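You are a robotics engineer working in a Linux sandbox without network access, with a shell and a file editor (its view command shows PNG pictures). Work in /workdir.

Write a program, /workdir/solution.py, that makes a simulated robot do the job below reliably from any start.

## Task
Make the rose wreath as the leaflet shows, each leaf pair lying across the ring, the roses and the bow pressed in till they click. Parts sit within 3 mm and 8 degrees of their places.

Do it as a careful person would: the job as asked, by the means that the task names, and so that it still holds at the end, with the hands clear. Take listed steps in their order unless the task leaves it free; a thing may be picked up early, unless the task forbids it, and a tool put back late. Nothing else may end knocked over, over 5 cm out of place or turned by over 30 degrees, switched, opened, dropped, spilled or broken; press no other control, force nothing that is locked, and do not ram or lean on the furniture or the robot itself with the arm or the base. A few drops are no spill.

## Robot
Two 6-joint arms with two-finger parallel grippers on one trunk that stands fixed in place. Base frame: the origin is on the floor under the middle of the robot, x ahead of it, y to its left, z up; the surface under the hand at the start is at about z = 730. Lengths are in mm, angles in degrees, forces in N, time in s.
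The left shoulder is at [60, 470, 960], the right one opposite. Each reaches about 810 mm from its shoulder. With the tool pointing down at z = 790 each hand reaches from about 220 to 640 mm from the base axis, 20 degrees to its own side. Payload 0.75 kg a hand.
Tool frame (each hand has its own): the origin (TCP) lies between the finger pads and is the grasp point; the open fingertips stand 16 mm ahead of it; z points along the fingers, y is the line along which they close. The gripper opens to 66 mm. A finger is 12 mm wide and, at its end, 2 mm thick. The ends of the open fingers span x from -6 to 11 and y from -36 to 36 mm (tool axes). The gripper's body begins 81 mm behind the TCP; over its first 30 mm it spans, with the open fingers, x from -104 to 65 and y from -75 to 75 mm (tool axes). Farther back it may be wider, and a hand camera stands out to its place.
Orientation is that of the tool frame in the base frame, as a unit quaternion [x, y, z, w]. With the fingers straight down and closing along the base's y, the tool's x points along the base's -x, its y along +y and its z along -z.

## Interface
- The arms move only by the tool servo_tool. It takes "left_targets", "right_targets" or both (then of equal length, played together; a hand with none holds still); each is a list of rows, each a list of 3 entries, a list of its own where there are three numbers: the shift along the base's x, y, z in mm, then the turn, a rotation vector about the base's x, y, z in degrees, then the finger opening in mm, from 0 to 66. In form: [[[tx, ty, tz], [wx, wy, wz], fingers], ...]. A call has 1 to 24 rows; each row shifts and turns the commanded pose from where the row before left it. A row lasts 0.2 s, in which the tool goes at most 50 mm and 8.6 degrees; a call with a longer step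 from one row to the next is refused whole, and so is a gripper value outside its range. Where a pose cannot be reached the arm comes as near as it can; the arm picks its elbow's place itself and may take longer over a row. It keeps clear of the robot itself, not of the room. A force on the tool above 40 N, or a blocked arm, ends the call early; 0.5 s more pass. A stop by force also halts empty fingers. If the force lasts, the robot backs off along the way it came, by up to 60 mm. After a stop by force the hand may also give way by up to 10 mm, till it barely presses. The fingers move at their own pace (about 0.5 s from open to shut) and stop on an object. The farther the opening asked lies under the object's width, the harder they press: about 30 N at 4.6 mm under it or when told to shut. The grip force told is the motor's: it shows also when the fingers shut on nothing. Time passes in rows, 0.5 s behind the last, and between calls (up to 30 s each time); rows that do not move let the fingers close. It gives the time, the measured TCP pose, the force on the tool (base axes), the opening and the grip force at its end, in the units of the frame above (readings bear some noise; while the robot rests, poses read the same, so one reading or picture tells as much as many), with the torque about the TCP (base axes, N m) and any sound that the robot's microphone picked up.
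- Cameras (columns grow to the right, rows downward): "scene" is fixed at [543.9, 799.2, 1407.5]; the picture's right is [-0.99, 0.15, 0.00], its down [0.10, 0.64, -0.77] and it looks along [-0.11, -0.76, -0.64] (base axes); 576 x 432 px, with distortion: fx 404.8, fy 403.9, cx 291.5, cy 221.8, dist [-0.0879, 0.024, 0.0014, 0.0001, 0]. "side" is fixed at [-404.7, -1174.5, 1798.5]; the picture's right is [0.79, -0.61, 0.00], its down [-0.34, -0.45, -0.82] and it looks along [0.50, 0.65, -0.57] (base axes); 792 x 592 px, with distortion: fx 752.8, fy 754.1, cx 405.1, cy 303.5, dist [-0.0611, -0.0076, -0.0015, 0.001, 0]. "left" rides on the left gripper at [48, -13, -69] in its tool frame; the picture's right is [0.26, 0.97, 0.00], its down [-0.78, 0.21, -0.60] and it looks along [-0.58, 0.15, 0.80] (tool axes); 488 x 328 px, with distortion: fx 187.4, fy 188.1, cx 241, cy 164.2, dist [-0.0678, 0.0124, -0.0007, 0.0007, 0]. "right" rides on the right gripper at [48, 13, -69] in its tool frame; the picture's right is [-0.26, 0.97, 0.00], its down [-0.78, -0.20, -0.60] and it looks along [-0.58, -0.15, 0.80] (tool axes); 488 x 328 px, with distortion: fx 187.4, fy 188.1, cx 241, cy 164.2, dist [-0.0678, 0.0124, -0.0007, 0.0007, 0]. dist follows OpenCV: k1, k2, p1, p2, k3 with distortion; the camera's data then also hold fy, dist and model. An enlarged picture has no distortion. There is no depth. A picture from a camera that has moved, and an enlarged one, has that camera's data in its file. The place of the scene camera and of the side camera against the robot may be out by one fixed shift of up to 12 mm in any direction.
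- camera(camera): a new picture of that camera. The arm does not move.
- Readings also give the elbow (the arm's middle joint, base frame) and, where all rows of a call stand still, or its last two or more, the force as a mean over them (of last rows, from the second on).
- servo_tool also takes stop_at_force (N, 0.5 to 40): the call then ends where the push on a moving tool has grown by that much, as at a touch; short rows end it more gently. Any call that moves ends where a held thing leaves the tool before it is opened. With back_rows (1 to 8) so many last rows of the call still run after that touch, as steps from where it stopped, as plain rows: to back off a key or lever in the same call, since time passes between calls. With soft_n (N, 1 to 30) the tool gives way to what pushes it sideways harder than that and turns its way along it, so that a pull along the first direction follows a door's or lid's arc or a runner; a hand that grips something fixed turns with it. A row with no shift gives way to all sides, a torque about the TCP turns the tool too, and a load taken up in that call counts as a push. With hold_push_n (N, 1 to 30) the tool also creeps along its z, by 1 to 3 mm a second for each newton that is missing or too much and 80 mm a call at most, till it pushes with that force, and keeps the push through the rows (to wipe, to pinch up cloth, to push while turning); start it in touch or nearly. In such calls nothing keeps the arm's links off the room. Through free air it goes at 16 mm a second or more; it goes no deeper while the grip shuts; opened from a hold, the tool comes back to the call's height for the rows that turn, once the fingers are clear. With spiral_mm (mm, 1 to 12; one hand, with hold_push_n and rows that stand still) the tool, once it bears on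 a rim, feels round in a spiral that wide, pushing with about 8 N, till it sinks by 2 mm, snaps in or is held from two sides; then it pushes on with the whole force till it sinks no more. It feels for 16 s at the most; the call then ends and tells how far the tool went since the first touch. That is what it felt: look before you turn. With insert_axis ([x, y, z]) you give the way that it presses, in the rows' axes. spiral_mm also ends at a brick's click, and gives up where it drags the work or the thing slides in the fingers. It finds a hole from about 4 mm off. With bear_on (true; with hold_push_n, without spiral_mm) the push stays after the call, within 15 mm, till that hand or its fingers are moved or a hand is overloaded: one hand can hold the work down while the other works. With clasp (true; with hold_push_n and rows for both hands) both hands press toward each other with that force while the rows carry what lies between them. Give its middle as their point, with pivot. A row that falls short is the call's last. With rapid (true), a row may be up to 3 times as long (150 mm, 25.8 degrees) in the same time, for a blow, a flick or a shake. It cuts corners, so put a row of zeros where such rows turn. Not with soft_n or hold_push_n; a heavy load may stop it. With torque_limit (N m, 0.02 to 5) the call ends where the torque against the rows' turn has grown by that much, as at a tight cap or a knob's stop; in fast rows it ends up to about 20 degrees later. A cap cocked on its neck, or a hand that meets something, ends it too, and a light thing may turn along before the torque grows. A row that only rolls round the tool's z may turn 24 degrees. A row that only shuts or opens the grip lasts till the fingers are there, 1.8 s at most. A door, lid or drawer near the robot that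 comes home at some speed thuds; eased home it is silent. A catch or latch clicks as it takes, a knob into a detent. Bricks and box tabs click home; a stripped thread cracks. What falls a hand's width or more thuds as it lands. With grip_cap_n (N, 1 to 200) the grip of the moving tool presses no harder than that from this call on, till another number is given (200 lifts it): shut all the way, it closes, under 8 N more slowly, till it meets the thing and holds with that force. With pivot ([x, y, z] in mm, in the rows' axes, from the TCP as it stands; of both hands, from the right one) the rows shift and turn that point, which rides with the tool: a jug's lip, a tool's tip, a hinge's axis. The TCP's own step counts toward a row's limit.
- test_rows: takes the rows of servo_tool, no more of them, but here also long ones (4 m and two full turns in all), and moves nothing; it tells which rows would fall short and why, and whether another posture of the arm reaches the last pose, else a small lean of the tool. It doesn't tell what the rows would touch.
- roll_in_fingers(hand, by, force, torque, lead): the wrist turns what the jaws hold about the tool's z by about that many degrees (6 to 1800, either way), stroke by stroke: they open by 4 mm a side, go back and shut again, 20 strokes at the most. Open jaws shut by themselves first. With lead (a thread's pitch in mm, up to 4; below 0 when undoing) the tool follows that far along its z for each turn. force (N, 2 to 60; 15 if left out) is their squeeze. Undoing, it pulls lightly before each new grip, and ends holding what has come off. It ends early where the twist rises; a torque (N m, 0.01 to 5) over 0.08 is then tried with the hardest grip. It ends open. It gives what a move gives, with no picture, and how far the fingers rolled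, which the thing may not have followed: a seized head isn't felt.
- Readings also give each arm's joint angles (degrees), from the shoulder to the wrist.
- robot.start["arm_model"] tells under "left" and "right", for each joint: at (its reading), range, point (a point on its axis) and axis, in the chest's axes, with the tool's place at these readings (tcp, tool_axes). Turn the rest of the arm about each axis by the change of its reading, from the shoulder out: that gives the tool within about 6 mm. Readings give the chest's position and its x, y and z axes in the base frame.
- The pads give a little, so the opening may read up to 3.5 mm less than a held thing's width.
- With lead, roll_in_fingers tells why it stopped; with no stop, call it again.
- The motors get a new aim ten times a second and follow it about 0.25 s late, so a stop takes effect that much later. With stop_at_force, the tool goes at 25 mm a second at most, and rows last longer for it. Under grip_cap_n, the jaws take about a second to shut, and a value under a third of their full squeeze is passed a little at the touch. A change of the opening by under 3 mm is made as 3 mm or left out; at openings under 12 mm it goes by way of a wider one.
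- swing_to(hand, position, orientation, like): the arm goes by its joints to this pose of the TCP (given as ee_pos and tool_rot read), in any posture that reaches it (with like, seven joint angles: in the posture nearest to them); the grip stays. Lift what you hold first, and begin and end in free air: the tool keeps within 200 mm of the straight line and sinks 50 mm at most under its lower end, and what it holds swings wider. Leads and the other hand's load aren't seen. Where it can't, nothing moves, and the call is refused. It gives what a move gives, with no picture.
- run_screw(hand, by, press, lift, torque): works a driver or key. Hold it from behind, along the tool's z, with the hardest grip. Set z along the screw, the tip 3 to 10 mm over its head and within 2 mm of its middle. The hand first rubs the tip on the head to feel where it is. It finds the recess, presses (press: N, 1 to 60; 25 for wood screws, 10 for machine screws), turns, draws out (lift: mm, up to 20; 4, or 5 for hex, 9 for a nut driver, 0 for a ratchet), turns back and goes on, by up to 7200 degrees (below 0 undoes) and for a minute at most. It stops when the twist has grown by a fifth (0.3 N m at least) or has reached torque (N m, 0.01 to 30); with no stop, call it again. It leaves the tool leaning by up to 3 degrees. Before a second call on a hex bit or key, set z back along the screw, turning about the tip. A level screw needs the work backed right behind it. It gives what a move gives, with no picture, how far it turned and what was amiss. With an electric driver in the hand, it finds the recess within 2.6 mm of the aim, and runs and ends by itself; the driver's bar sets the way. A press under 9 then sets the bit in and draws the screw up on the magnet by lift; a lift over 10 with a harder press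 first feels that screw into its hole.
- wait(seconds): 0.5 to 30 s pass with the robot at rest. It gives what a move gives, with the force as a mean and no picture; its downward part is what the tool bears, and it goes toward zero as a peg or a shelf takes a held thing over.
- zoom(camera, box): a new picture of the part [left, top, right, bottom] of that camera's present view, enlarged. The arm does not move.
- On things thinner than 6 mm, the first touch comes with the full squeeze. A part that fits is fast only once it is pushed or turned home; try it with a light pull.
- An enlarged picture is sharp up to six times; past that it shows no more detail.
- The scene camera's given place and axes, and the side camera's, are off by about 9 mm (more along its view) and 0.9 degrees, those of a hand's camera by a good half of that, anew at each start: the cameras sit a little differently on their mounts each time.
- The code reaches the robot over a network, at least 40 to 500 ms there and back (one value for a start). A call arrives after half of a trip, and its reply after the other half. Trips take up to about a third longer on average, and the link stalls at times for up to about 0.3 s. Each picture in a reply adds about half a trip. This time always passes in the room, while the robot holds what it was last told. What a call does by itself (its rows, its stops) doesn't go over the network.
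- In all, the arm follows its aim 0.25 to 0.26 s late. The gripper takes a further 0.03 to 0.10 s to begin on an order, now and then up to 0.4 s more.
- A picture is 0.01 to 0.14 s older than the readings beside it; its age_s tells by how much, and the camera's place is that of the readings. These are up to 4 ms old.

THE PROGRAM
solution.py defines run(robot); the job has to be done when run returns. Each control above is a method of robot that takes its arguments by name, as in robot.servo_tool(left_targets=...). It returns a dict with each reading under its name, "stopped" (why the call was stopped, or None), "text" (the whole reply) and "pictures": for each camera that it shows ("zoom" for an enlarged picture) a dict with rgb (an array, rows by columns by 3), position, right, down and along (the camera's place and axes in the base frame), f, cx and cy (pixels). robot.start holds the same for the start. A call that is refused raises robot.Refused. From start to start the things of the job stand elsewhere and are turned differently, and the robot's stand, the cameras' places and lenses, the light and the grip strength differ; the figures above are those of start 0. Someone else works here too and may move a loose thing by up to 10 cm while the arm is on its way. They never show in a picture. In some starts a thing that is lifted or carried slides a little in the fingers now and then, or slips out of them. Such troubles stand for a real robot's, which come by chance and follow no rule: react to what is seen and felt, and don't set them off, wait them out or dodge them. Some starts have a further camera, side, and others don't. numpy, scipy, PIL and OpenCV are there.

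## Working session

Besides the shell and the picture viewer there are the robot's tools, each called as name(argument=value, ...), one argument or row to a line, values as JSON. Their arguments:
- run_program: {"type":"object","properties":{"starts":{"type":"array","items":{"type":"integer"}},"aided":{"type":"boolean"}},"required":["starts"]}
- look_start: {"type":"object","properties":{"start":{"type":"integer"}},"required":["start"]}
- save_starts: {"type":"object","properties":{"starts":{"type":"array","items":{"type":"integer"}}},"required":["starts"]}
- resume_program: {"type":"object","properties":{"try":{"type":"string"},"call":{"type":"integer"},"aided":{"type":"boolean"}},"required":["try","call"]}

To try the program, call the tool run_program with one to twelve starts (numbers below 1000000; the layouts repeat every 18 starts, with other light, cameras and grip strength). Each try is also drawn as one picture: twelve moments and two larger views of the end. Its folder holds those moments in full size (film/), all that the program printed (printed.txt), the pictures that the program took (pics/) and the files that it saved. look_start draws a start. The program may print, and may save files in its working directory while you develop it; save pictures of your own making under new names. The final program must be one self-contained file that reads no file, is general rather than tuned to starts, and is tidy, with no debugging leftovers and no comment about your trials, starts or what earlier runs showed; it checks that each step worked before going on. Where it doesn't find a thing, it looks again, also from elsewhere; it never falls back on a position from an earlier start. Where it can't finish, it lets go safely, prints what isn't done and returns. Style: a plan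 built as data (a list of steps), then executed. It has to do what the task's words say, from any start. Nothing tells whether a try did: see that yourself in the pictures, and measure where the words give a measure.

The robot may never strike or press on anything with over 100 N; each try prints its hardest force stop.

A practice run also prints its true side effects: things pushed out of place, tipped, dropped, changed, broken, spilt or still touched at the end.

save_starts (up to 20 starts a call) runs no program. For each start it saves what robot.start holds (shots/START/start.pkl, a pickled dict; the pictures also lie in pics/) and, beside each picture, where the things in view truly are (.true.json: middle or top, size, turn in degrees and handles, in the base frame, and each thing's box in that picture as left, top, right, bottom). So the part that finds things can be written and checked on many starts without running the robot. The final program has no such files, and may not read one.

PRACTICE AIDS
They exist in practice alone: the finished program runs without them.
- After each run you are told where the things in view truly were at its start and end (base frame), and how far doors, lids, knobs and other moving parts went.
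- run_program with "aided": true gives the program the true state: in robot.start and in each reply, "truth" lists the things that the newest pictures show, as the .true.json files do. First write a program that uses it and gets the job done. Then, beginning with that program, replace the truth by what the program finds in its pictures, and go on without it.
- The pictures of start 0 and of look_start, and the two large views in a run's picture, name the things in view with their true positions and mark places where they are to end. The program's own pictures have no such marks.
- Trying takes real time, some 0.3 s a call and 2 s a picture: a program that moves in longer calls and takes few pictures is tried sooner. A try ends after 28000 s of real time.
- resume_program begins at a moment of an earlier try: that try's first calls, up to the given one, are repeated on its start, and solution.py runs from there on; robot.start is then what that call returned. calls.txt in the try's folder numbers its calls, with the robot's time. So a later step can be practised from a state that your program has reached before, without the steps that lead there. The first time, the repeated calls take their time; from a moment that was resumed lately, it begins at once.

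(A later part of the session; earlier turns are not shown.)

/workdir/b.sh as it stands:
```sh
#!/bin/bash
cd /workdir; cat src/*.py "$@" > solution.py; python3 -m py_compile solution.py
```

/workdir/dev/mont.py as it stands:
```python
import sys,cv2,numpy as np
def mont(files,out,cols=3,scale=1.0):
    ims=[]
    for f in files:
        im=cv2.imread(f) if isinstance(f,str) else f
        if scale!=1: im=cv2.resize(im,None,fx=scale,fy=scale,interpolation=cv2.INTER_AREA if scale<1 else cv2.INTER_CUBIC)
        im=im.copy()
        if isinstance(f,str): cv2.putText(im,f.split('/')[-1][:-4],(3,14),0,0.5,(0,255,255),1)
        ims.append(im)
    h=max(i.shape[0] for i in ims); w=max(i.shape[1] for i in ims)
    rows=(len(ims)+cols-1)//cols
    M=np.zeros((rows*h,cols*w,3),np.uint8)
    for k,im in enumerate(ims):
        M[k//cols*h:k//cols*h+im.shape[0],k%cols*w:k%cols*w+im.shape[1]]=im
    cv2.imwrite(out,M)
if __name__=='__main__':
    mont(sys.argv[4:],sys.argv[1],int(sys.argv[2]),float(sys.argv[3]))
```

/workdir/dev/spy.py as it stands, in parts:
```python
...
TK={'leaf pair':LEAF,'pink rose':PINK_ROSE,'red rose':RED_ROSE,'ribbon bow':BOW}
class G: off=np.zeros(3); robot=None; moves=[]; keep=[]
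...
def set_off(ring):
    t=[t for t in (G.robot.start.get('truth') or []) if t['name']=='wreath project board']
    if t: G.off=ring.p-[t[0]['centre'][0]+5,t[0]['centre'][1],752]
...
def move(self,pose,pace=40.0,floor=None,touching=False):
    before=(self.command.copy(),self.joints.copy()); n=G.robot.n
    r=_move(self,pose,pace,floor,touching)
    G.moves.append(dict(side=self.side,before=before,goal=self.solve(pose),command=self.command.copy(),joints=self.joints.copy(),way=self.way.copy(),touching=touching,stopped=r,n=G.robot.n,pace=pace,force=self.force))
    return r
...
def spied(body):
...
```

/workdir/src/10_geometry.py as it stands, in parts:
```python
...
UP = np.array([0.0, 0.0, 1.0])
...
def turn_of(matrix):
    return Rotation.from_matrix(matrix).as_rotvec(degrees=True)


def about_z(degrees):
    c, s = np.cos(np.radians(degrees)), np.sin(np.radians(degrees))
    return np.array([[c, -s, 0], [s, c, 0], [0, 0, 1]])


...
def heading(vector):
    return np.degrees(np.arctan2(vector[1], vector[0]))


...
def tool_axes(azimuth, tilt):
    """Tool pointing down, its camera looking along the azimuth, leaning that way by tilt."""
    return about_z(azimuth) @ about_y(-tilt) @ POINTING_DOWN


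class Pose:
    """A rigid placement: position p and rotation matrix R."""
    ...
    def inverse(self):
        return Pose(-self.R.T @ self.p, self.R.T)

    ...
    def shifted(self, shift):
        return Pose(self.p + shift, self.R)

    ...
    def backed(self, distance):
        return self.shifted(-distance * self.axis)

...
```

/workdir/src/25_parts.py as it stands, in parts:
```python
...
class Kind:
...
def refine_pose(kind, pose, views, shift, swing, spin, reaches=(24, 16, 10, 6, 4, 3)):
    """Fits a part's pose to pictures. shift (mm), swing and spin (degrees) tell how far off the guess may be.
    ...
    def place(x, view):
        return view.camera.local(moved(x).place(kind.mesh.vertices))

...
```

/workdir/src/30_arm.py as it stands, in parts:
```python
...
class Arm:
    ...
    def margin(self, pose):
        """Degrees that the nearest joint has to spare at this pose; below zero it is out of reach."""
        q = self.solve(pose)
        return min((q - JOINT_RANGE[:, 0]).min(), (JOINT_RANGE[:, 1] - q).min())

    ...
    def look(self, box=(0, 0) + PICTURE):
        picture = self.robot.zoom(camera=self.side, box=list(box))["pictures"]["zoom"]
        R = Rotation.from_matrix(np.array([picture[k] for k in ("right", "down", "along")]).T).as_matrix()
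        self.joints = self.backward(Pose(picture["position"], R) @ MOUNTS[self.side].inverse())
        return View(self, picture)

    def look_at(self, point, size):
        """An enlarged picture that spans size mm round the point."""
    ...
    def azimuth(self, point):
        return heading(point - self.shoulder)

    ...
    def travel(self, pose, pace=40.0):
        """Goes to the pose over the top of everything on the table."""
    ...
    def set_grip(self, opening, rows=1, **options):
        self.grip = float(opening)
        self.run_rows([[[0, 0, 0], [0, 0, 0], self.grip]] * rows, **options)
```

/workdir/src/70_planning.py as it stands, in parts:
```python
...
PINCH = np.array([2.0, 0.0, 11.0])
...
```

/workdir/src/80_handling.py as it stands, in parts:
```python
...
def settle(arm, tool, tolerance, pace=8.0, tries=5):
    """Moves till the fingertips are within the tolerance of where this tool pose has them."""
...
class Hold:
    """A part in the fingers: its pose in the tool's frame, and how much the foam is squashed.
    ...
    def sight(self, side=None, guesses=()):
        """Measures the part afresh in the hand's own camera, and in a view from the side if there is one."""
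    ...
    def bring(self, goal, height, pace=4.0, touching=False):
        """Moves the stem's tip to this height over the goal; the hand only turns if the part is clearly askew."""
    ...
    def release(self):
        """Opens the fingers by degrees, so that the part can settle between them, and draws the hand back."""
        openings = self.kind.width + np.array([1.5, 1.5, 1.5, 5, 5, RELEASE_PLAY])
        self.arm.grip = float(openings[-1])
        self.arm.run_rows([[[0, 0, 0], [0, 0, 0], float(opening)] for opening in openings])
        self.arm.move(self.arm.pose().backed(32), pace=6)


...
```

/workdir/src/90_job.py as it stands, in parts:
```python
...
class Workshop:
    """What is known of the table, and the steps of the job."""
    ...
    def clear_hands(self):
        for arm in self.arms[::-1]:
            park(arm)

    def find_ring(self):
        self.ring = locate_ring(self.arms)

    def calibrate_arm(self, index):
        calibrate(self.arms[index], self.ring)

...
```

```bash
cd /workdir && for s in 0 3 15; do echo "== $s"; grep -A7 -E "route .* h 27.0" runs/026_start$s/log.txt | grep -E "route|settle 1.5|sight f.*tip" | sed -E 's/dheld.*tip \[[^]]*\] c \[[^]]*\]//' | cut -c1-200; done
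```

```text
== 0
  #482 route 1.66 left hole 1 spin 0 pitch -29 h 27.0 roll 0 picklean 28 margins 28 11 [551.3  52.4 739. ]
  #488 settle 1.5 calls 1 [-0.3 -0.7 -0.8]
  #492 sight f 0.85 0.85 g 27.1 sq 0.64  yaw -15.7 tilt 1.3 TRUE pink [356.2 282.1 814. ] yaw -90.0 tilt 1
  #496 sight f 0.86 g 27.1 sq 0.63  yaw 125.5 tilt 1.2 TRUE pink [550.2  55.1 809. ] yaw 51.0 tilt 3
  #540 route 1.29 left hole 9 spin 36 pitch 24 h 27.0 roll 0 picklean 24 margins 22 10 [398.8 -69.1 739. ]
  #548 settle 1.5 calls 1 [-1.2 -0.2  0.4]
  #552 sight f 0.78 0.80 g 26.8 sq 0.64  yaw -13.5 tilt 1.5 TRUE pink [572.2 286.1 813. ] yaw 129.0 tilt 2
  #555 sight f 0.70 g 26.8 sq 0.65  yaw -88.4 tilt 0.2 TRUE pink [400.2 -68.9 808. ] yaw 54.0 tilt 1
  #595 route 0.01 left hole 5 spin -180 pitch 2 h 27.0 roll 0 picklean 2 margins 31 21 [398.8  87.2 739. ]
  #601 settle 1.5 calls 1 [-0.7  0.3 -0.4]
  #605 sight f 0.84 0.85 g 26.7 sq 0.63  yaw 57.7 tilt 3.1 TRUE pink [355.2 365.1 814. ] yaw -89.0 tilt 4
  #609 sight f 0.84 g 26.7 sq 0.63  yaw -150.9 tilt 0.9 TRUE pink [397.2  86.1 810. ] yaw 62.0 tilt 2
  #638 route 0.73 left hole None spin -108 pitch 17 h 27.0 roll 0 picklean 16 margins 33 11 [461.2   9.1 736. ]
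  #644 settle 1.5 calls 1 [-0.2  0.3 -0.2]
  #648 sight f 0.82 0.84 g 26.8 sq 0.64  yaw 31.9 tilt 3.6 TRUE pink [489.2 451.1 806. ] yaw -116.0 tilt 5
  #652 sight f 0.84 g 26.9 sq 0.65  yaw 60.3 tilt 0.4 TRUE pink [460.2   7.1 808. ] yaw -88.0 tilt 1
  #671 route 1.46 right hole 13 spin 72 pitch 24 h 27.0 roll 0 picklean 24 margins 16 9 [551.3 -34.3 739. ]
  #680 settle 1.5 calls 1 [ 0.1 -0.   0.3]
  #684 sight f 0.72 0.73 g 26.8 sq 0.62  yaw -15.6 tilt 2.5 TRUE pink [465.2   8.1 815. ] yaw -89.0 tilt 3
  #687 sight f 0.68 g 26.8 sq 0.63  yaw -45.7 tilt 0.6 TRUE pink [552.2 -33.9 809. ] yaw -119.0 tilt 1
  #796 route 1.43 right hole 13 spin 0 pitch 24 h 27.0 roll 0 picklean 23 margins 16 9 [551.3 -34.3 739. ]
  #805 settle 1.5 calls 2 [ 0.8  0.2 -0.1]
  #809 sight f 0.72 0.71 g 26.7 sq 0.63  yaw 57.3 tilt 3.6 TRUE pink [463.2   2.1 814. ] yaw -89.0 tilt 4
  #812 sight f 0.72 g 26.7 sq 0.63  yaw 33.9 tilt 1.0 TRUE pink [552.2 -34.9 808. ] yaw -112.0 tilt 1
  #904 route 0.05 left hole 3 spin -72 pitch -6 h 27.0 roll 0 picklean 5 margins 37 16 [483.4 106.6 739. ]
  #911 settle 1.5 calls 1 [ 0.8 -0.   0.2]
  #915 sight f 0.81 0.79 g 26.1 sq 0.65  yaw 39.1 tilt 6.1 TRUE red  [394.2 455.1 810. ] yaw 36.0 tilt 8
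  #919 sight f 0.81 g 26.1 sq 0.66  yaw -103.3 tilt 3.1 TRUE red  [481.2 106.1 809. ] yaw -106.0 tilt 4
== 3
  #434 route 1.66 left hole 1 spin -144 pitch -29 h 27.0 roll 0 picklean 29 margins 20 11 [559.6  46.7 739. ]
  #441 settle 1.5 calls 1 [0.3 0.4 0.4]
  #445 sight f 0.87 0.87 g 26.2 sq 0.63  yaw -1.1 tilt 1.0 TRUE pink [590.5 276.3 811. ] yaw -147.0 tilt 3
  #449 sight f 0.87 g 26.2 sq 0.64  yaw -94.0 tilt 0.8 TRUE pink [561.5  48.3 809. ] yaw 121.0 tilt 3
  #559 route 0.00 left hole None spin -180 pitch 2 h 27.0 roll 0 picklean 1 margins 34 28 [292.5  54.1 736. ]
  #569 settle 1.5 calls 3 [-0.3  0.8 -0.6]
  #573 sight f 0.50 0.58 0.59 0.60 0.60 0.63 0.55 g 13.7 sq 0.34  yaw 31.2 tilt 15.5 TRUE pink [409.5 404.3 802. ] yaw -17.0 tilt 60
  #576 sight f 0.63 g 13.7 sq 0.34  yaw -0.7 tilt 0.7 TRUE pink [283.5  57.3 804. ] yaw -70.0 tilt 67
  #614 route 0.00 left hole None spin 36 pitch 2 h 27.0 roll 0 picklean 1 margins 35 28 [292.5  54.1 736. ]
  #625 settle 1.5 calls 3 [ 0.5  0.5 -0.8]
  #629 sight f 0.23 0.25 0.34 0.50 0.25 0.27 0.34 g 0.0 sq 0.23  yaw 34.4 tilt 1.9 TRUE pink [491.5 438.3 742. ] yaw -141.0 tilt 57
== 15
  #361 route 0.47 left hole 5 spin -144 pitch 17 h 27.0 roll 0 picklean 17 margins 19 15 [418.7 -24.3 739. ]
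  #370 settle 1.5 calls 1 [-1.   0.1  0.1]
  #374 sight f 0.78 0.78 g 25.2 sq 0.64  yaw 58.0 tilt 9.7 TRUE pink [544.1 171.5 818. ] yaw -89.0 tilt 10
  #377 sight f 0.80 g 25.2 sq 0.65  yaw 28.4 tilt 2.3 TRUE pink [418.1 -24.5 810. ] yaw -119.0 tilt 2
  #408 route 0.00 left hole None spin -144 pitch 2 h 27.0 roll 0 picklean 1 margins 34 18 [346.1   7.5 736. ]
  #415 settle 1.5 calls 2 [-0.4  0.5 -1.1]
  #419 sight f 0.84 0.82 g 25.9 sq 0.63  yaw -15.2 tilt 2.7 TRUE pink [375.1 250.5 813. ] yaw -90.0 tilt 1
  #422 sight f 0.85 g 25.9 sq 0.63  yaw 0.2 tilt 0.8 TRUE pink [347.1   5.5 808. ] yaw -75.0 tilt 3
  #440 route 0.40 right hole 13 spin -144 pitch -14 h 27.0 roll 0 picklean 14 margins 20 13 [ 571.2 -145.9  739. ]
  #447 settle 1.5 calls 1 [0.  0.5 0.7]
  #451 sight f 0.85 0.85 g 25.9 sq 0.63  yaw 72.0 tilt 1.3 TRUE pink [345.1   7.5 811. ] yaw -74.0 tilt 1
  #454 sight f 0.85 g 25.9 sq 0.64  yaw 34.7 tilt 0.7 TRUE pink [ 573.1 -145.5  809. ] yaw -112.0 tilt 1
  #490 route 0.01 left hole None spin -108 pitch 2 h 27.0 roll 0 picklean 2 margins 15 18 [346.1   7.5 736. ]
  #502 settle 1.5 calls 3 [-0.3  0.3 -0.9]
  #506 sight f 0.80 0.81 g 25.9 sq 0.63  yaw -10.5 tilt 0.8 TRUE pink [584.1 268.5 809. ] yaw 131.0 tilt 1
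  #509 sight f 0.82 g 25.9 sq 0.63  yaw 2.0 tilt 0.9 TRUE pink [347.1   7.5 809. ] yaw 141.0 tilt 0
  #527 route 0.05 right hole 9 spin -72 pitch -6 h 27.0 roll 0 picklean 5 margins 17 33 [ 418.7 -180.7  739. ]
  #539 settle 1.5 calls 5 [-1.   0.6  0.7]
  #543 sight f 0.85 0.86 g 26.6 sq 0.62  yaw -2.7 tilt 0.6 TRUE pink [347.1   9.5 812. ] yaw 138.0 tilt 1
  #547 sight f 0.86 g 26.6 sq 0.62  yaw -128.1 tilt 1.6 TRUE pink [ 419.1 -179.5  806. ] yaw 13.0 tilt 1
  #572 route 0.00 left hole None spin -180 pitch 2 h 27.0 roll 0 picklean 1 margins 29 17 [346.1   7.5 736. ]
  #580 settle 1.5 calls 1 [ 0.5 -0.3  0.5]
  #584 sight f 0.85 0.86 g 26.3 sq 0.64  yaw 22.6 tilt 0.6 TRUE pink [494.1 314.5 805. ] yaw 20.0 tilt 1
  #587 sight f 0.85 g 26.3 sq 0.64  yaw -0.7 tilt 0.6 TRUE pink [348.1   6.5 810. ] yaw -3.0 tilt 2
  #724 route 4.96 right hole None spin 0 pitch -90 h 27.0 roll 0 picklean 36 margins 12 10 [350.4 -15.4 738.9]
  #735 settle 1.5 calls 5 [-0.3  0.3  0.2]
  #739 sight f 0.67 0.69 g 25.9 sq 0.64  yaw -45.5 tilt 57.4 TRUE pink [330.1  13.5 804. ] yaw -51.0 tilt 56
  #743 sight f 0.67 g 25.9 sq 0.65  yaw -104.1 tilt 57.3 TRUE pink [349.1  -2.5 801. ] yaw -109.0 tilt 55
  #755 route 1.77 left hole None spin -180 pitch 35 h 27.0 roll 0 picklean 23 margins 18 27 [346.1   7.5 736. ]
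  #764 settle 1.5 calls 2 [ 0.1  0.5 -0.9]
  #768 sight f 0.73 0.73 g 26.3 sq 0.65  yaw -105.1 tilt 57.5 TRUE pink [350.1  -3.5 806. ] yaw -105.0 tilt 57
  #772 sight f 0.73 g 26.3 sq 0.65  yaw 79.1 tilt 0.7 TRUE pink [348.1   5.5 807. ] yaw 79.0 tilt 1
  #790 route 1.91 right hole 1 spin 72 pitch 24 h 27.0 roll 0 picklean 23 margins 26 8 [571.2 -59.1 739. ]
  #799 settle 1.5 calls 3 [-0.4  0.1 -0.4]
  #803 sight f 0.80 0.79 g 25.9 sq 0.62  yaw 9.9 tilt 1.9 TRUE pink [346.1   9.5 812. ] yaw 80.0 tilt 3
  #806 sight f 0.79 g 25.9 sq 0.62  yaw -74.7 tilt 0.6 TRUE pink [574.1 -58.5 808. ] yaw -5.0 tilt 1
  #846 route 1.15 left hole 3 spin 36 pitch -22 h 27.0 roll 0 picklean 22 margins 30 10 [503.3  -5.  739. ]
  #854 settle 1.5 calls 1 [ 0.2 -0.1  0.4]
  #858 sight f 0.87 0.87 g 25.9 sq 0.64  yaw 56.1 tilt 2.0 TRUE red  [461.1 170.5 815. ] yaw -90.0 tilt 2
  #862 sight f 0.87 g 25.9 sq 0.64  yaw 116.6 tilt 0.3 TRUE red  [504.1  -5.5 810. ] yaw -29.0 tilt 1
  #923 route 1.79 right hole 3 spin -216 pitch -22 h 27.0 roll 0 picklean 22 margins 8 10 [503.3  -5.  739. ]
  #932 settle 1.5 calls 1 [-0.4  0.8  0.8]
  #936 sight f 0.88 0.87 g 42.5 sq 0.99  yaw 47.6 tilt 1.8 TRUE red  [499.1  -3.5 816. ] yaw -25.0 tilt 0
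  #939 sight f 0.89 g 42.5 sq 0.99  yaw 58.4 tilt 0.7 TRUE red  [503.1  -5.5 805. ] yaw -15.0 tilt 2
  #1016 route 0.04 left hole None spin -108 pitch 2 h 27.0 roll 0 picklean 3 margins 14 18 [346.1   7.5 736. ]
  #1026 settle 1.5 calls 1 [ 0.7 -0.2  1.3]
  #1030 sight f 0.84 0.84 g 26.3 sq 0.63  yaw 83.0 tilt 1.1 TRUE red  [620.1 358.5 806. ] yaw -64.0 tilt 1
  #1033 sight f 0.84 g 26.3 sq 0.63  yaw -0.1 tilt 0.7 TRUE red  [346.1   7.5 809. ] yaw -148.0 tilt 0
  #1051 route 0.03 right hole 11 spin 72 pitch 2 h 27.0 roll 0 picklean 3 margins 15 23 [ 503.3 -200.   739. ]
  #1059 settle 1.5 calls 1 [-1.  -0.6 -0.5]
  #1063 sight f 0.86 0.86 g 26.3 sq 0.63  yaw -3.7 tilt 1.5 TRUE red  [347.1   6.5 809. ] yaw -148.0 tilt 1
  #1066 sight f 0.86 g 26.3 sq 0.63  yaw -77.3 tilt 0.0 TRUE red  [ 504.1 -199.5  807. ] yaw 138.0 tilt 0
```

```bash
cd /workdir && python3 dev/mont.py tmp/m.png 3 0.9 runs/026_start3/o563_ref.jpg runs/026_start3/o573_sight.jpg runs/026_start3/o576_sight.jpg runs/026_start3/o618_ref.jpg runs/026_start3/o629_sight.jpg $(ls runs/026_start3/o44[0-9]_sight.jpg | head -1) && ls runs/026_start3/pics | awk 'NR>1' | grep -E "^(49|50|51)" | head -40
```

```text
495_zoom.json
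495_zoom.png
500_zoom.json
500_zoom.png
503_zoom.json
503_zoom.png
504_zoom.json
504_zoom.png
507_zoom.json
507_zoom.png
508_zoom.json
508_zoom.png
510_zoom.json
510_zoom.png
511_zoom.json
511_zoom.png
515_zoom.json
515_zoom.png
```

View /workdir/tmp/m.png

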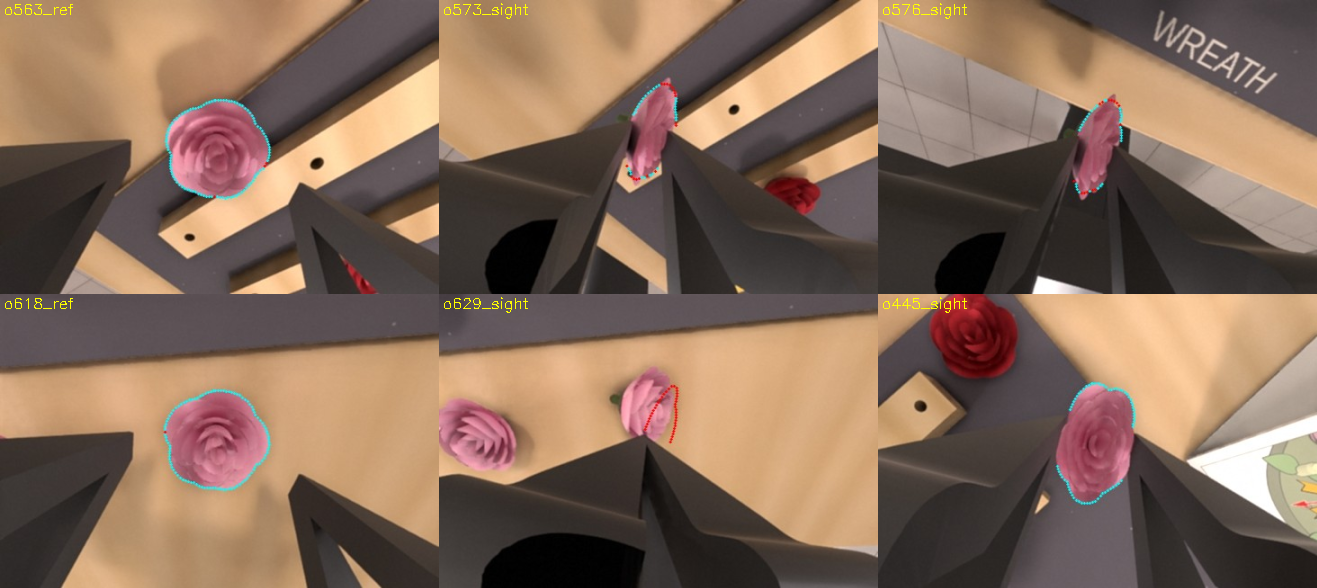

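```bash
cd /workdir && for s in 0 3 15; do echo "== $s"; grep -A6 -E "route .* h 27.0" runs/026_start$s/log.txt | grep -E "route|refine|sight f.*tip" | sed -E 's/off \[.*TRUE//; s/tip \[[^]]*\] c \[[^]]*\]//; s/margins.*//; s/route [0-9.]* //' | cut -c1-130 | awk '{printf "%s", $0; if ($2=="sight") print ""}' | sed -E 's/ +/ /g; s/#[0-9]+ refine//; s/TRUE [a-z]+ //; s/roll 0 picklean [0-9]+//; s/yaw [-0-9.]+ //g; s/sq [0-9.]+//' | cut -c1-250; done
```

```text
== 0
 #482 left hole 1 spin 0 pitch -29 h 27.0   0.87 d [-1. 0.5 0.8] tilt 1.2 [356.2 284.1 759. ] tilt 0 #492 sight f 0.85 0.85 g 27.1  dheld [-0.4 0.3 0.9] [-0.6 1.4 -0.3] pink [356.2 282.1 814. ] tilt 1
 #496 sight f 0.86 g 27.1  dheld [0.1 0.6 0.1] [-1.3 0.3 -0.1] pink [550.2 55.1 809. ] tilt 3
 #540 left hole 9 spin 36 pitch 24 h 27.0   0.80 d [-0.2 -0.4 0.2] tilt 0.4 [570.2 285.1 756. ] tilt 0 #552 sight f 0.78 0.80 g 26.8  dheld [-2. 1.4 1.4] [-1.3 -0.6 1.1] pink [572.2 286.1 813. ] tilt 2
 #555 sight f 0.70 g 26.8  dheld [ 0.2 -0. -0.2] [-0.2 0.3 -0.3] pink [400.2 -68.9 808. ] tilt 1
 #595 left hole 5 spin -180 pitch 2 h 27.0   0.90 d [ 0.4 -0.2 0.6] tilt 0.5 [356.2 363.1 759. ] tilt 0 #605 sight f 0.84 0.85 g 26.7  dheld [-0.6 -0.2 1.9] [-2.5 -1.2 -0.6] pink [355.2 365.1 814. ] tilt 4
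 #609 sight f 0.84 g 26.7  dheld [0.1 0.4 0.1] [-1. 0. -0.5] pink [397.2 86.1 810. ] tilt 2
 #638 left hole None spin -108 pitch 17 h 27.0   0.87 d [-0.2 0.7 1.1] tilt 0.3 [491.2 453.1 750. ] tilt 0 #648 sight f 0.82 0.84 g 26.8  dheld [-1.4 -3. 1.3] [ 3.6 -0.6 -1.9] pink [489.2 451.1 806. ] tilt 5
 #652 sight f 0.84 g 26.9  dheld [ 0.2 -0.2 -0.1] [ 0.3 0. -0.2] pink [460.2 7.1 808. ] tilt 1
 #671 right hole 13 spin 72 pitch 24 h 27.0   0.85 d [-0.4 -0.2 0.3] tilt 1.1 [462.2 8.1 756. ] tilt 0 #684 sight f 0.72 0.73 g 26.8  dheld [-1.3 -1.3 0.4] [ 2.1 -0.2 0.4] pink [465.2 8.1 815. ] tilt 3
 #687 sight f 0.68 g 26.8  dheld [ 0.6 -0.1 -0.6] [ 0.4 0.9 -0.2] pink [552.2 -33.9 809. ] tilt 1
 #796 right hole 13 spin 0 pitch 24 h 27.0   0.88 d [-0.5 -0.5 0. ] tilt 0.5 [460.2 4.1 756. ] tilt 0 #809 sight f 0.72 0.71 g 26.7  dheld [-0.1 -3. -0.3] [ 3.4 -0. -1. ] pink [463.2 2.1 814. ] tilt 4
 #812 sight f 0.72 g 26.7  dheld [-0.4 -0.3 0.4] [ 0.3 -0.8 0.1] pink [552.2 -34.9 808. ] tilt 1
 #904 left hole 3 spin -72 pitch -6 h 27.0   0.90 d [-0.1 -0.1 0.9] tilt 0.6 [393.2 457.1 750. ] tilt 0 #915 sight f 0.81 0.79 g 26.1  dheld [ 2.2 -4.2 -1.2] [ 6.2 3.3 -0.5] red [394.2 455.1 810. ] tilt 8
 #919 sight f 0.81 g 26.1  dheld [ 0. -1.6 -0.6] [ 2.9 -0.3 0.5] red [481.2 106.1 809. ] tilt 4
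== 3
 #434 left hole 1 spin -144 pitch -29 h 27.0   0.89 d [-0.4 -0.5 0.2] tilt 0.8 [588.5 275.3 756. ] tilt 0 #445 sight f 0.87 0.87 g 26.2  dheld [-0.4 0.7 1.3] [-0.3 -0.2 0.3] pink [590.5 276.3 811. ] tilt 3
 #449 sight f 0.87 g 26.2  dheld [ 0.2 -0.3 0. ] [0.5 0. 0.6] pink [561.5 48.3 809. ] tilt 3
 #559 left hole None spin -180 pitch 2 h 27.0   0.88 d [0.1 0.1 0.3] tilt 0.8 [415.5 397.3 756. ] tilt 0 #573 sight f 0.50 0.58 0.59 0.60 0.60 0.63 0.55 g 13.7  dheld [10.3 -0.4 1. ] [-4.2 14.1 6.7] pink [409.5 404.3 802. ]
 #576 sight f 0.63 g 13.7  dheld [ 0.1 0.1 -0.2] [-0.4 0.3 0.7] pink [283.5 57.3 804. ] tilt 67
 #614 left hole None spin 36 pitch 2 h 27.0   0.90 d [ 0.3 -0.1 0.6] tilt 1.0 [485.5 436.3 750. ] tilt 0
== 15
 #361 left hole 5 spin -144 pitch 17 h 27.0   0.86 d [0.6 0. 0. ] tilt 0.4 [546.1 171.5 759. ] tilt 0 #374 sight f 0.78 0.78 g 25.2  dheld [-2.7 -4.5 -1.9] [ 7.8 -4.4 -3.2] pink [544.1 171.5 818. ] tilt 10
 #377 sight f 0.80 g 25.2  dheld [ 0.7 -1.5 -1. ] [ 2.8 0.9 -0.4] pink [418.1 -24.5 810. ] tilt 2
 #408 left hole None spin -144 pitch 2 h 27.0   0.89 d [-0.4 -0.2 0.8] tilt 0.8 [375.1 251.5 759. ] tilt 0 #419 sight f 0.84 0.82 g 25.9  dheld [ 0.4 0.3 -0. ] [ 0.4 2. -0.7] pink [375.1 250.5 813. ] tilt 1
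 #422 sight f 0.85 g 25.9  dheld [-0.4 -0.1 0.2] [ 0.3 -0.5 -0.2] pink [347.1 5.5 808. ] tilt 3
 #440 right hole 13 spin -144 pitch -14 h 27.0   0.89 d [ 0.8 0.2 -0.2] tilt 0.6 [346.1 6.5 756. ] tilt 0 #451 sight f 0.85 0.85 g 25.9  dheld [ 0.2 -0.1 0.1] [-0.4 -0.7 -0.3] pink [345.1 7.5 811. ] tilt 1
 #454 sight f 0.85 g 25.9  dheld [0. 0.2 0.1] [-0.1 0.1 -0.8] pink [ 573.1 -145.5 809. ] tilt 1
 #490 left hole None spin -108 pitch 2 h 27.0   0.87 d [-0.2 -0.3 0.8] tilt 0.6 [585.1 268.5 756. ] tilt 0 #506 sight f 0.80 0.81 g 25.9  dheld [-0.9 -2.2 0.9] [ 0. 0.3 -1.3] pink [584.1 268.5 809. ] tilt 1
 #509 sight f 0.82 g 25.9  dheld [-0.3 -0.2 -0.1] [ 0.3 -0.6 -2. ] pink [347.1 7.5 809. ] tilt 0
 #527 right hole 9 spin -72 pitch -6 h 27.0   0.89 d [0.7 0.9 0.5] tilt 1.3 [346.1 6.5 756. ] tilt 0 #543 sight f 0.85 0.86 g 26.6  dheld [ 1. 0.5 -1.1] [-0.2 1.6 0.3] pink [347.1 9.5 812. ] tilt 1
 #547 sight f 0.86 g 26.6  dheld [-0.6 -0.3 0.4] [ 0.5 -1. -0.1] pink [ 419.1 -179.5 806. ] tilt 1
 #572 left hole None spin -180 pitch 2 h 27.0   0.88 d [-0.3 -0.4 0.6] tilt 0.6 [493.1 315.5 750. ] tilt 0 #584 sight f 0.85 0.86 g 26.3  dheld [1.5 0.7 0.3] [-0.3 1. -0.3] pink [494.1 314.5 805. ] tilt 1
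 #587 sight f 0.85 g 26.3  dheld [ 0.1 0. -0.1] [-0.2 0. 0.3] pink [348.1 6.5 810. ] tilt 2
 #724 right hole None spin 0 pitch -90 h 27.0   0.80 d [ 0.8 0.6 -0.7] tilt 57.2 [330.1 12.5 749. ] tilt 57 #739 sight f 0.67 0.69 g 25.9  dheld [-0.5 2.7 0.1] [-1.7 0.3 -3.7] pink [330.1 13.5 804. ] tilt 56
 #743 sight f 0.67 g 25.9  dheld [ 0.1 0. -0.5] [-0.6 -0.6 -0.1] pink [349.1 -2.5 801. ] tilt 55
 #755 left hole None spin -180 pitch 35 h 27.0   0.80 d [-0.8 0.4 0. ] tilt 56.5 [350.1 -1.5 749. ] tilt 57 #768 sight f 0.73 0.73 g 26.3  dheld [ 0.2 -0.9 0.9] [ 0.1 0.7 -0.6] pink [350.1 -3.5 806. ] tilt 57
 #772 sight f 0.73 g 26.3  dheld [-0. 0.1 0.3] [0.2 0.1 0.6] pink [348.1 5.5 807. ] tilt 1
 #790 right hole 1 spin 72 pitch 24 h 27.0   0.84 d [ 0.4 -0.1 0.1] tilt 0.2 [346.1 7.5 756. ] tilt 0 #803 sight f 0.80 0.79 g 25.9  dheld [ 0.2 -0. -0.4] [ 2.1 -0.4 -0.3] pink [346.1 9.5 812. ] tilt 3
 #806 sight f 0.79 g 25.9  dheld [ 0.4 -0.5 -0.1] [ 0.7 0.7 -0.1] pink [574.1 -58.5 808. ] tilt 1
 #846 left hole 3 spin 36 pitch -22 h 27.0   0.89 d [-0.5 0.4 0.3] tilt 1.2 [461.1 171.5 759. ] tilt 0 #858 sight f 0.87 0.87 g 25.9  dheld [ 0.2 -0.3 0.8] [-0. -1.6 -0.3] red [461.1 170.5 815. ] tilt 2
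 #862 sight f 0.87 g 25.9  dheld [-0. -0.1 0.1] [0. 0.3 0.2] red [504.1 -5.5 810. ] tilt 1
 #923 right hole 3 spin -216 pitch -22 h 27.0   0.89 d [-0. -0.3 0.5] tilt 0.8 [497.1 -4.5 760. ] tilt 0 #936 sight f 0.88 0.87 g 42.5  dheld [0.8 0.8 0.3] [ 2.1 1. -3.2] red [499.1 -3.5 816. ] tilt 0
 #939 sight f 0.89 g 42.5  dheld [ 0.1 -0.4 -0.1] [ 1.4 0.2 -0.5] red [503.1 -5.5 805. ] tilt 2
 #1016 left hole None spin -108 pitch 2 h 27.0   0.89 d [0.1 0.3 0.1] tilt 0.3 [619.1 358.5 750. ] tilt 0 #1030 sight f 0.84 0.84 g 26.3  dheld [ 0. -0.3 1. ] [-0.4 -0.3 -0.2] red [620.1 358.5 806. ] tilt 1
 #1033 sight f 0.84 g 26.3  dheld [-0.3 0.2 0.3] [-0.4 -0.7 0. ] red [346.1 7.5 809. ] tilt 0
 #1051 right hole 11 spin 72 pitch 2 h 27.0   0.89 d [ 0.4 0.3 -0.1] tilt 0.9 [346.1 7.5 756. ] tilt 0 #1063 sight f 0.86 0.86 g 26.3  dheld [-0.2 -1.3 0.8] [ 0.8 -0.1 1.2] red [347.1 6.5 809. ] tilt 1
 #1066 sight f 0.86 g 26.3  dheld [ 0.1 -0. 0.2] [0.1 0.3 0.2] red [ 504.1 -199.5 807. ] tilt 0
```

```bash
cd /workdir && sed -n '560,575p;615,630p' runs/026_start3/calls.txt | cut -c1-260
```

```text
560 1015.8 s servo_tool
561 1017.4 s servo_tool
562 1019.5 s servo_tool
563 1019.7 s zoom
564 1021.8 s servo_tool
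565 1023.1 s servo_tool
566 1024.4 s servo_tool
567 1025.9 s servo_tool
568 1027.3 s servo_tool
569 1028.6 s servo_tool
570 1032.3 s servo_tool
571 1034.4 s servo_tool
572 1036.2 s servo_tool
573 1036.4 s zoom
574 1040.8 s servo_tool
575 1042.1 s servo_tool
615 1115.2 s servo_tool
616 1116.7 s servo_tool
617 1118.8 s servo_tool
618 1119.0 s zoom
619 1121.1 s servo_tool
620 1122.4 s servo_tool
621 1123.8 s servo_tool
622 1125.1 s servo_tool
623 1126.6 s servo_tool
624 1127.9 s servo_tool
625 1129.2 s servo_tool
626 1133.3 s servo_tool
627 1134.8 s servo_tool
628 1136.6 s servo_tool
629 1136.8 s zoom
630 1138.6 s servo_tool
```

```bash
cd /workdir && cat > dev/x9.py <<'E'
import itertools
def body(robot):
    shop=Workshop(robot); shop.clear_hands(); shop.find_ring(); set_off(shop.ring); shop.calibrate_arm(1)
    arm=shop.arms[1]
    known=[dict(t) for t in robot.start['truth'] if 'rose' in t['name'] and t['tilt']==0 and t['foot_top_z'][0] in (730,736)]
    rng=np.random.default_rng(int(known[0]['centre'][0]))
    combos=[(h,F,y) for y in (3,-3) for h in (27,22) for F in (22,10)]; rng.shuffle(combos)
    def truth(p):
        return min([t for t in robot.truth if 'rose' in t['name']],key=lambda t:np.linalg.norm(np.array(t['centre'])+G.off-p))
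    n=0
    while known and n<14:
        t=known.pop(0); kind=TK[t['name']]
        h,F,y=combos[n%len(combos)]; n+=1
        pose=Pose(np.array(t['centre'])+G.off-20*UP,about_z(t['yaw']+3))
        az=arm.azimuth(pose.p); spin=round((az-t['yaw']-3)/36)*36
        for pitch in (2,10,17,24,30):
            R=tool_axes(spin,pitch); g=Pose(h*UP-R@PINCH,R)
            if arm.margin(pose@g)>10: break
        arm.grip=62; arm.travel((pose@g).backed(55)); settle(arm,(pose@g).backed(24),3)
        pose,found=refine_pose(kind,pose,[arm.look_at(pose.place(kind.middle),115)],3,1.5,6)
        tool=(pose@g)@Pose([0,y,0])
        settle(arm,tool.backed(7),2,pace=5); settle(arm,tool,1.5,pace=4)
        arm.set_grip(0,rows=8,grip_cap_n=F)
        held=arm.pose().inverse()@pose; rim=held.place(28*UP)
        hold=Hold(arm,kind,held)
        arm.move(arm.pose().shifted(30*UP),pace=5)
        arm.look(); t1=truth(pose.p+50*UP); g1=arm.opening
        arm.set_grip(0,rows=24); arm.set_grip(0,rows=24); arm.set_grip(0,rows=24)
        arm.look(); t2=truth(pose.p+50*UP)
        msg='h %d F %d y %d pitch %d rim %s g %.1f tilt %d -> %d'%(h,F,y,pitch,rim,g1,t1['tilt'],t2['tilt'])
        try:
            hold.sight()
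            up=Pose(pose.p,about_z(heading(hold.pose.R[:,0])))
            hold.bring(up,6,pace=6); hold.bring(up,3); hold.bring(up,-1.5,pace=2,touching=True)
            msg+=' sq %.2f roll %s'%(hold.squash,turn_of(hold.held.R@held.R.T))
        except Setback as e: msg+=' '+str(e)
        hold.release(); arm.look(); t3=truth(pose.p+20*UP)
        print('TRIAL',msg,'after',t3['tilt'])
        if t3['tilt']==0: known.append(dict(t3))
run=spied(body)
E
./b.sh dev/spy.py dev/x9.py
```

```text
(no output)
```

run_program(
  starts=[3,4,0,15],
  aided=true,
)

```text
start 3: the program ran to its end; ended at 341 s after 172 calls; force stops 0; side effects: none; picture: runs/027_start3/film.png
truly, at the start (base frame, mm): leaf pair middle [309.0, -333.0, 743.0], turned 79.0 degrees; leaf pair middle [411.0, -225.0, 755.0], turned -90.0 degrees; leaf pair middle [381.0, -449.0, 746.0], turned 63.0 degrees; leaf pair middle [561.0, -278.0, 752.0], turned 78.0 degrees; leaf pair middle [349.0, -340.0, 755.0], turned -90.0 degrees; leaf pair middle [411.0, -340.0, 755.0], turned -90.0 degrees; leaf pair middle [465.0, -419.0, 746.0], turned 79.0 degrees; ribbon bow middle [350.0, 200.0, 756.0], turned -90.0 degrees; pink rose middle [415.0, 394.0, 756.0], turned -36.0 degrees; red rose middle [585.0, 356.0, 756.0], turned -163.0 degrees; pink rose middle [585.0, 442.0, 750.0], turned -31.0 degrees; pink rose middle [485.0, 433.0, 750.0], turned 177.0 degrees; red rose middle [449.0, 274.0, 759.0], turned -90.0 degrees; pink rose middle [588.0, 272.0, 756.0], turned -147.0 degrees; wreath ring middle [483.0, 0.0, 744.0], turned -90.0 degrees; wreath project board middle [464.0, 0.0, 741.0], turned -90.0 degrees
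truly, at the end (base frame, mm): leaf pair middle [309.0, -333.0, 743.0], turned 79.0 degrees; leaf pair middle [411.0, -225.0, 755.0], turned -90.0 degrees; leaf pair middle [381.0, -449.0, 746.0], turned 63.0 degrees; leaf pair middle [561.0, -278.0, 752.0], turned 78.0 degrees; leaf pair middle [349.0, -340.0, 755.0], turned -90.0 degrees; leaf pair middle [411.0, -340.0, 755.0], turned -90.0 degrees; leaf pair middle [465.0, -419.0, 746.0], turned 79.0 degrees; ribbon bow middle [350.0, 200.0, 756.0], turned -90.0 degrees; pink rose middle [432.0, 409.0, 743.0], turned -93.0 degrees; red rose middle [597.0, 350.0, 749.0], turned -153.0 degrees; pink rose middle [625.0, 482.0, 743.0], turned -172.0 degrees; pink rose middle [506.0, 438.0, 743.0], turned 160.0 degrees; red rose middle [449.0, 274.0, 759.0], turned -90.0 degrees; pink rose middle [582.0, 288.0, 748.0], turned -140.0 degrees; wreath project board middle [464.0, 0.0, 741.0], turned -90.0 degrees; wreath ring middle [483.0, 0.0, 744.0], turned -90.0 degrees

start 4: the program ran to its end; ended at 273 s after 147 calls; force stops 0; side effects: none; picture: runs/027_start4/film.png
truly, at the start (base frame, mm): leaf pair middle [399.0, -125.0, 755.0], turned -90.0 degrees; leaf pair middle [360.0, -225.0, 752.0], turned -94.0 degrees; leaf pair middle [472.0, -100.0, 752.0], turned -48.0 degrees; leaf pair middle [630.0, -160.0, 752.0], turned -148.0 degrees; leaf pair middle [415.0, -271.0, 752.0], turned -95.0 degrees; leaf pair middle [461.0, -240.0, 755.0], turned -90.0 degrees; leaf pair middle [571.0, -283.0, 752.0], turned -154.0 degrees; ribbon bow middle [501.0, 298.0, 747.0], turned 106.0 degrees; pink rose middle [394.0, 415.0, 756.0], turned 38.0 degrees; red rose middle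 [499.0, 454.0, 759.0], turned -90.0 degrees; pink rose middle [640.0, 520.0, 750.0], turned 82.0 degrees; pink rose middle [496.0, 547.0, 750.0], turned -73.0 degrees; red rose middle [499.0, 374.0, 759.0], turned -90.0 degrees; pink rose middle [416.0, 536.0, 750.0], turned -44.0 degrees; wreath ring middle [533.0, 100.0, 744.0], turned -90.0 degrees; wreath project board middle [514.0, 100.0, 741.0], turned -90.0 degrees
truly, at the end (base frame, mm): leaf pair middle [399.0, -125.0, 755.0], turned -90.0 degrees; leaf pair middle [360.0, -225.0, 752.0], turned -95.0 degrees; leaf pair middle [472.0, -100.0, 752.0], turned -48.0 degrees; leaf pair middle [630.0, -160.0, 752.0], turned -148.0 degrees; leaf pair middle [415.0, -271.0, 752.0], turned -95.0 degrees; leaf pair middle [461.0, -240.0, 755.0], turned -90.0 degrees; leaf pair middle [571.0, -283.0, 752.0], turned -154.0 degrees; ribbon bow middle [501.0, 298.0, 747.0], turned 106.0 degrees; pink rose middle [402.0, 421.0, 748.0], turned 17.0 degrees; red rose middle [499.0, 454.0, 759.0], turned -90.0 degrees; pink rose middle [657.0, 524.0, 742.0], turned 104.0 degrees; pink rose middle [510.0, 547.0, 742.0], turned -77.0 degrees; red rose middle [499.0, 374.0, 759.0], turned -90.0 degrees; pink rose middle [431.0, 535.0, 742.0], turned -57.0 degrees; wreath project board middle [514.0, 100.0, 741.0], turned -90.0 degrees

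start 0: the program ran to its end; ended at 312 s after 171 calls; force stops 0; side effects: none; picture: runs/027_start0/film.png
truly, at the start (base frame, mm): leaf pair middle [381.0, -189.0, 745.0], turned 33.0 degrees; leaf pair middle [593.0, -223.0, 752.0], turned 122.0 degrees; leaf pair middle [473.0, -225.0, 755.0], turned -90.0 degrees; leaf pair middle [535.0, -225.0, 755.0], turned -90.0 degrees; leaf pair middle [378.0, -376.0, 752.0], turned 96.0 degrees; leaf pair middle [496.0, -418.0, 746.0], turned -13.0 degrees; leaf pair middle [548.0, -360.0, 752.0], turned 12.0 degrees; ribbon bow middle [541.0, 198.0, 747.0], turned 152.0 degrees; pink rose middle [364.0, 355.0, 759.0], turned -90.0 degrees; red rose middle [578.0, 372.0, 756.0], turned -16.0 degrees; pink rose middle [499.0, 444.0, 750.0], turned -116.0 degrees; pink rose middle [364.0, 275.0, 759.0], turned -90.0 degrees; red rose middle [401.0, 448.0, 750.0], turned 36.0 degrees; pink rose middle [578.0, 276.0, 756.0], turned 130.0 degrees; wreath ring middle [483.0, 0.0, 744.0], turned -90.0 degrees; wreath project board middle [464.0, 0.0, 741.0], turned -90.0 degrees
truly, at the end (base frame, mm): leaf pair middle [381.0, -189.0, 745.0], turned 33.0 degrees; leaf pair middle [593.0, -223.0, 752.0], turned 122.0 degrees; leaf pair middle [473.0, -225.0, 755.0], turned -90.0 degrees; leaf pair middle [535.0, -225.0, 755.0], turned -90.0 degrees; leaf pair middle [378.0, -376.0, 752.0], turned 96.0 degrees; leaf pair middle [496.0, -418.0, 746.0], turned -13.0 degrees; leaf pair middle [548.0, -360.0, 752.0], turned 12.0 degrees; ribbon bow middle [541.0, 198.0, 747.0], turned 152.0 degrees; pink rose middle [364.0, 355.0, 759.0], turned -90.0 degrees; red rose middle [591.0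, 379.0, 748.0], turned -26.0 degrees; pink rose middle [503.0, 451.0, 743.0], turned -116.0 degrees; pink rose middle [364.0, 275.0, 759.0], turned -90.0 degrees; red rose middle [415.0, 453.0, 742.0], turned 64.0 degrees; pink rose middle [579.0, 279.0, 749.0], turned 145.0 degrees

start 15: the program ran to its end; ended at 222 s after 116 calls; force stops 0; side effects: none; picture: runs/027_start15/film.png
truly, at the start (base frame, mm): leaf pair middle [324.0, -483.0, 752.0], turned -15.0 degrees; leaf pair middle [291.0, -395.0, 746.0], turned 83.0 degrees; leaf pair middle [472.0, -308.0, 755.0], turned 93.0 degrees; leaf pair middle [574.0, -345.0, 752.0], turned -39.0 degrees; leaf pair middle [370.0, -538.0, 746.0], turned -11.0 degrees; leaf pair middle [405.0, -361.0, 752.0], turned -95.0 degrees; leaf pair middle [539.0, -452.0, 752.0], turned -135.0 degrees; ribbon bow middle [322.0, 80.0, 749.0], turned -39.0 degrees; pink rose middle [364.0, 254.0, 759.0], turned -90.0 degrees; red rose middle [607.0, 361.0, 750.0], turned -64.0 degrees; pink rose middle [481.0, 318.0, 750.0], turned 21.0 degrees; pink rose middle [573.0, 270.0, 756.0], turned 131.0 degrees; red rose middle [449.0, 174.0, 759.0], turned -90.0 degrees; pink rose middle [534.0, 174.0, 759.0], turned -90.0 degrees; wreath ring middle [483.0, -100.0, 744.0], turned -90.0 degrees; wreath project board middle [464.0, -100.0, 741.0], turned -90.0 degrees
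truly, at the end (base frame, mm): leaf pair middle [324.0, -483.0, 752.0], turned -15.0 degrees; leaf pair middle [291.0, -395.0, 746.0], turned 83.0 degrees; leaf pair middle [472.0, -308.0, 755.0], turned 93.0 degrees; leaf pair middle [574.0, -345.0, 752.0], turned -39.0 degrees; leaf pair middle [370.0, -538.0, 746.0], turned -11.0 degrees; leaf pair middle [405.0, -361.0, 752.0], turned -95.0 degrees; leaf pair middle [539.0, -452.0, 752.0], turned -135.0 degrees; ribbon bow middle [322.0, 80.0, 749.0], turned -39.0 degrees; pink rose middle [364.0, 254.0, 759.0], turned -90.0 degrees; red rose middle [607.0, 352.0, 742.0], turned -48.0 degrees; pink rose middle [496.0, 318.0, 742.0], turned 49.0 degrees; pink rose middle [576.0, 269.0, 749.0], turned 136.0 degrees; red rose middle [449.0, 174.0, 759.0], turned -90.0 degrees; pink rose middle [534.0, 174.0, 759.0], turned -90.0 degrees; wreath project board middle [464.0, -100.0, 741.0], turned -90.0 degrees; wreath ring middle [483.0, -100.0, 744.0], turned -90.0 degrees
truly, parts that move: pink box lid flap turns from 90 (shut) to 0 (open) degrees: 0 at the start, 0 to 0 on the way, 0 at the end
```

```bash
cd /workdir; cat runs/027_start*/log.txt | grep -E "TRIAL|Error" | sort | cut -c1-200
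```

```text
TRIAL h 22 F 10 y -3 pitch 10 rim [3.8 3.7 6.9] g 26.0 tilt 28 -> 28 sq 0.72 roll [-23.9  -2.9   1.9] after 57
TRIAL h 22 F 10 y -3 pitch 2 rim [0.4 3.9 3.9] g 29.6 tilt 4 -> 5 sq 0.72 roll [-1.7 -3.4 -0.1] after 0
TRIAL h 22 F 10 y -3 pitch 2 rim [0.6 2.7 2.4] g 28.7 tilt 1 -> 1 sq 0.74 roll [-1.2 -0.7 -0.8] after 57
TRIAL h 22 F 10 y -3 pitch 2 rim [2.3 1.5 5.3] g 29.9 tilt 0 -> 1 sq 0.72 roll [ 0.2 -1.3 -0.8] after 0
TRIAL h 22 F 10 y 3 pitch 2 rim [ 2.5 -4.   4.5] g 29.1 tilt 11 -> 11 sq 0.69 roll [ 6.1  5.1 -2.4] after 57
TRIAL h 22 F 22 y -3 pitch 2 rim [2.  2.5 4.5] g 26.0 tilt 1 -> 1 sq 0.65 roll [-0.1 -1.4  0.6] after 0
TRIAL h 22 F 22 y -3 pitch 2 rim [2.3 1.7 4.9] g 26.0 tilt 5 -> 5 sq 0.66 roll [-4.1 -0.7 -0.5] after 55
TRIAL h 22 F 22 y -3 pitch 2 rim [3.6 2.3 7.5] g 25.8 tilt 2 -> 3 sq 0.63 roll [ 2.4 -0.9  0.1] after 56
TRIAL h 22 F 22 y 3 pitch 2 rim [ 2.9 -3.8  4.1] g 24.3 tilt 10 -> 11 sq 0.59 roll [-5.4  5.2 -0.1] after 57
TRIAL h 22 F 22 y 3 pitch 2 rim [ 4.1 -4.   6.4] g 21.2 tilt 38 -> 38 sq 0.52 roll [-10.2   6.    5.9] after 56
TRIAL h 27 F 10 y -3 pitch 10 rim [2.9 3.6 8.4] g 30.7 tilt 1 -> 1 sq 0.74 roll [ 0.9 -1.7 -1. ] after 0
TRIAL h 27 F 10 y 3 pitch 2 rim [ 0.9 -2.4  8.7] g 30.2 tilt 1 -> 1 sq 0.70 roll [-1.7  1.8  0.7] after 57
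TRIAL h 27 F 10 y 3 pitch 2 rim [ 2.5 -3.9  8.8] g 30.6 tilt 2 -> 2 sq 0.68 roll [-2.3  2.4  0.2] after 57
TRIAL h 27 F 10 y 3 pitch 2 rim [ 3.4 -3.3 10.2] g 30.4 tilt 7 -> 7 sq 0.70 roll [-3.1  3.6 -0.8] after 56
TRIAL h 27 F 22 y -3 pitch 2 rim [1.3 4.6 9.4] g 0.0 tilt 55 -> 56 the pink rose is not in the fingers after 56
TRIAL h 27 F 22 y -3 pitch 2 rim [1.9 2.8 9.3] g 26.3 tilt 5 -> 5 sq 0.65 roll [-2.4 -2.6 -0.6] after 57
TRIAL h 27 F 22 y -3 pitch 2 rim [1.9 3.6 8.5] g 26.6 tilt 5 -> 4 sq 0.65 roll [ 3.4  1.7 -0.6] after 0
TRIAL h 27 F 22 y -3 pitch 2 rim [4.1 1.3 9.8] g 0.0 tilt 56 -> 56 the red rose is not in the fingers after 56
TRIAL h 27 F 22 y 3 pitch 2 rim [ 0.6 -3.4  8. ] g 26.9 tilt 3 -> 38 sq 0.51 roll [10.4 -2.4 -8.2] after 55
TRIAL h 27 F 22 y 3 pitch 2 rim [ 1.2 -4.5 11.6] g 0.0 tilt 57 -> 57 the pink rose is not in the fingers after 57
TRIAL h 27 F 22 y 3 pitch 2 rim [ 1.7 -2.3  9.1] g 15.1 tilt 58 -> 57 sq 0.52 roll [-6.2  9.3 -0.3] after 57
```

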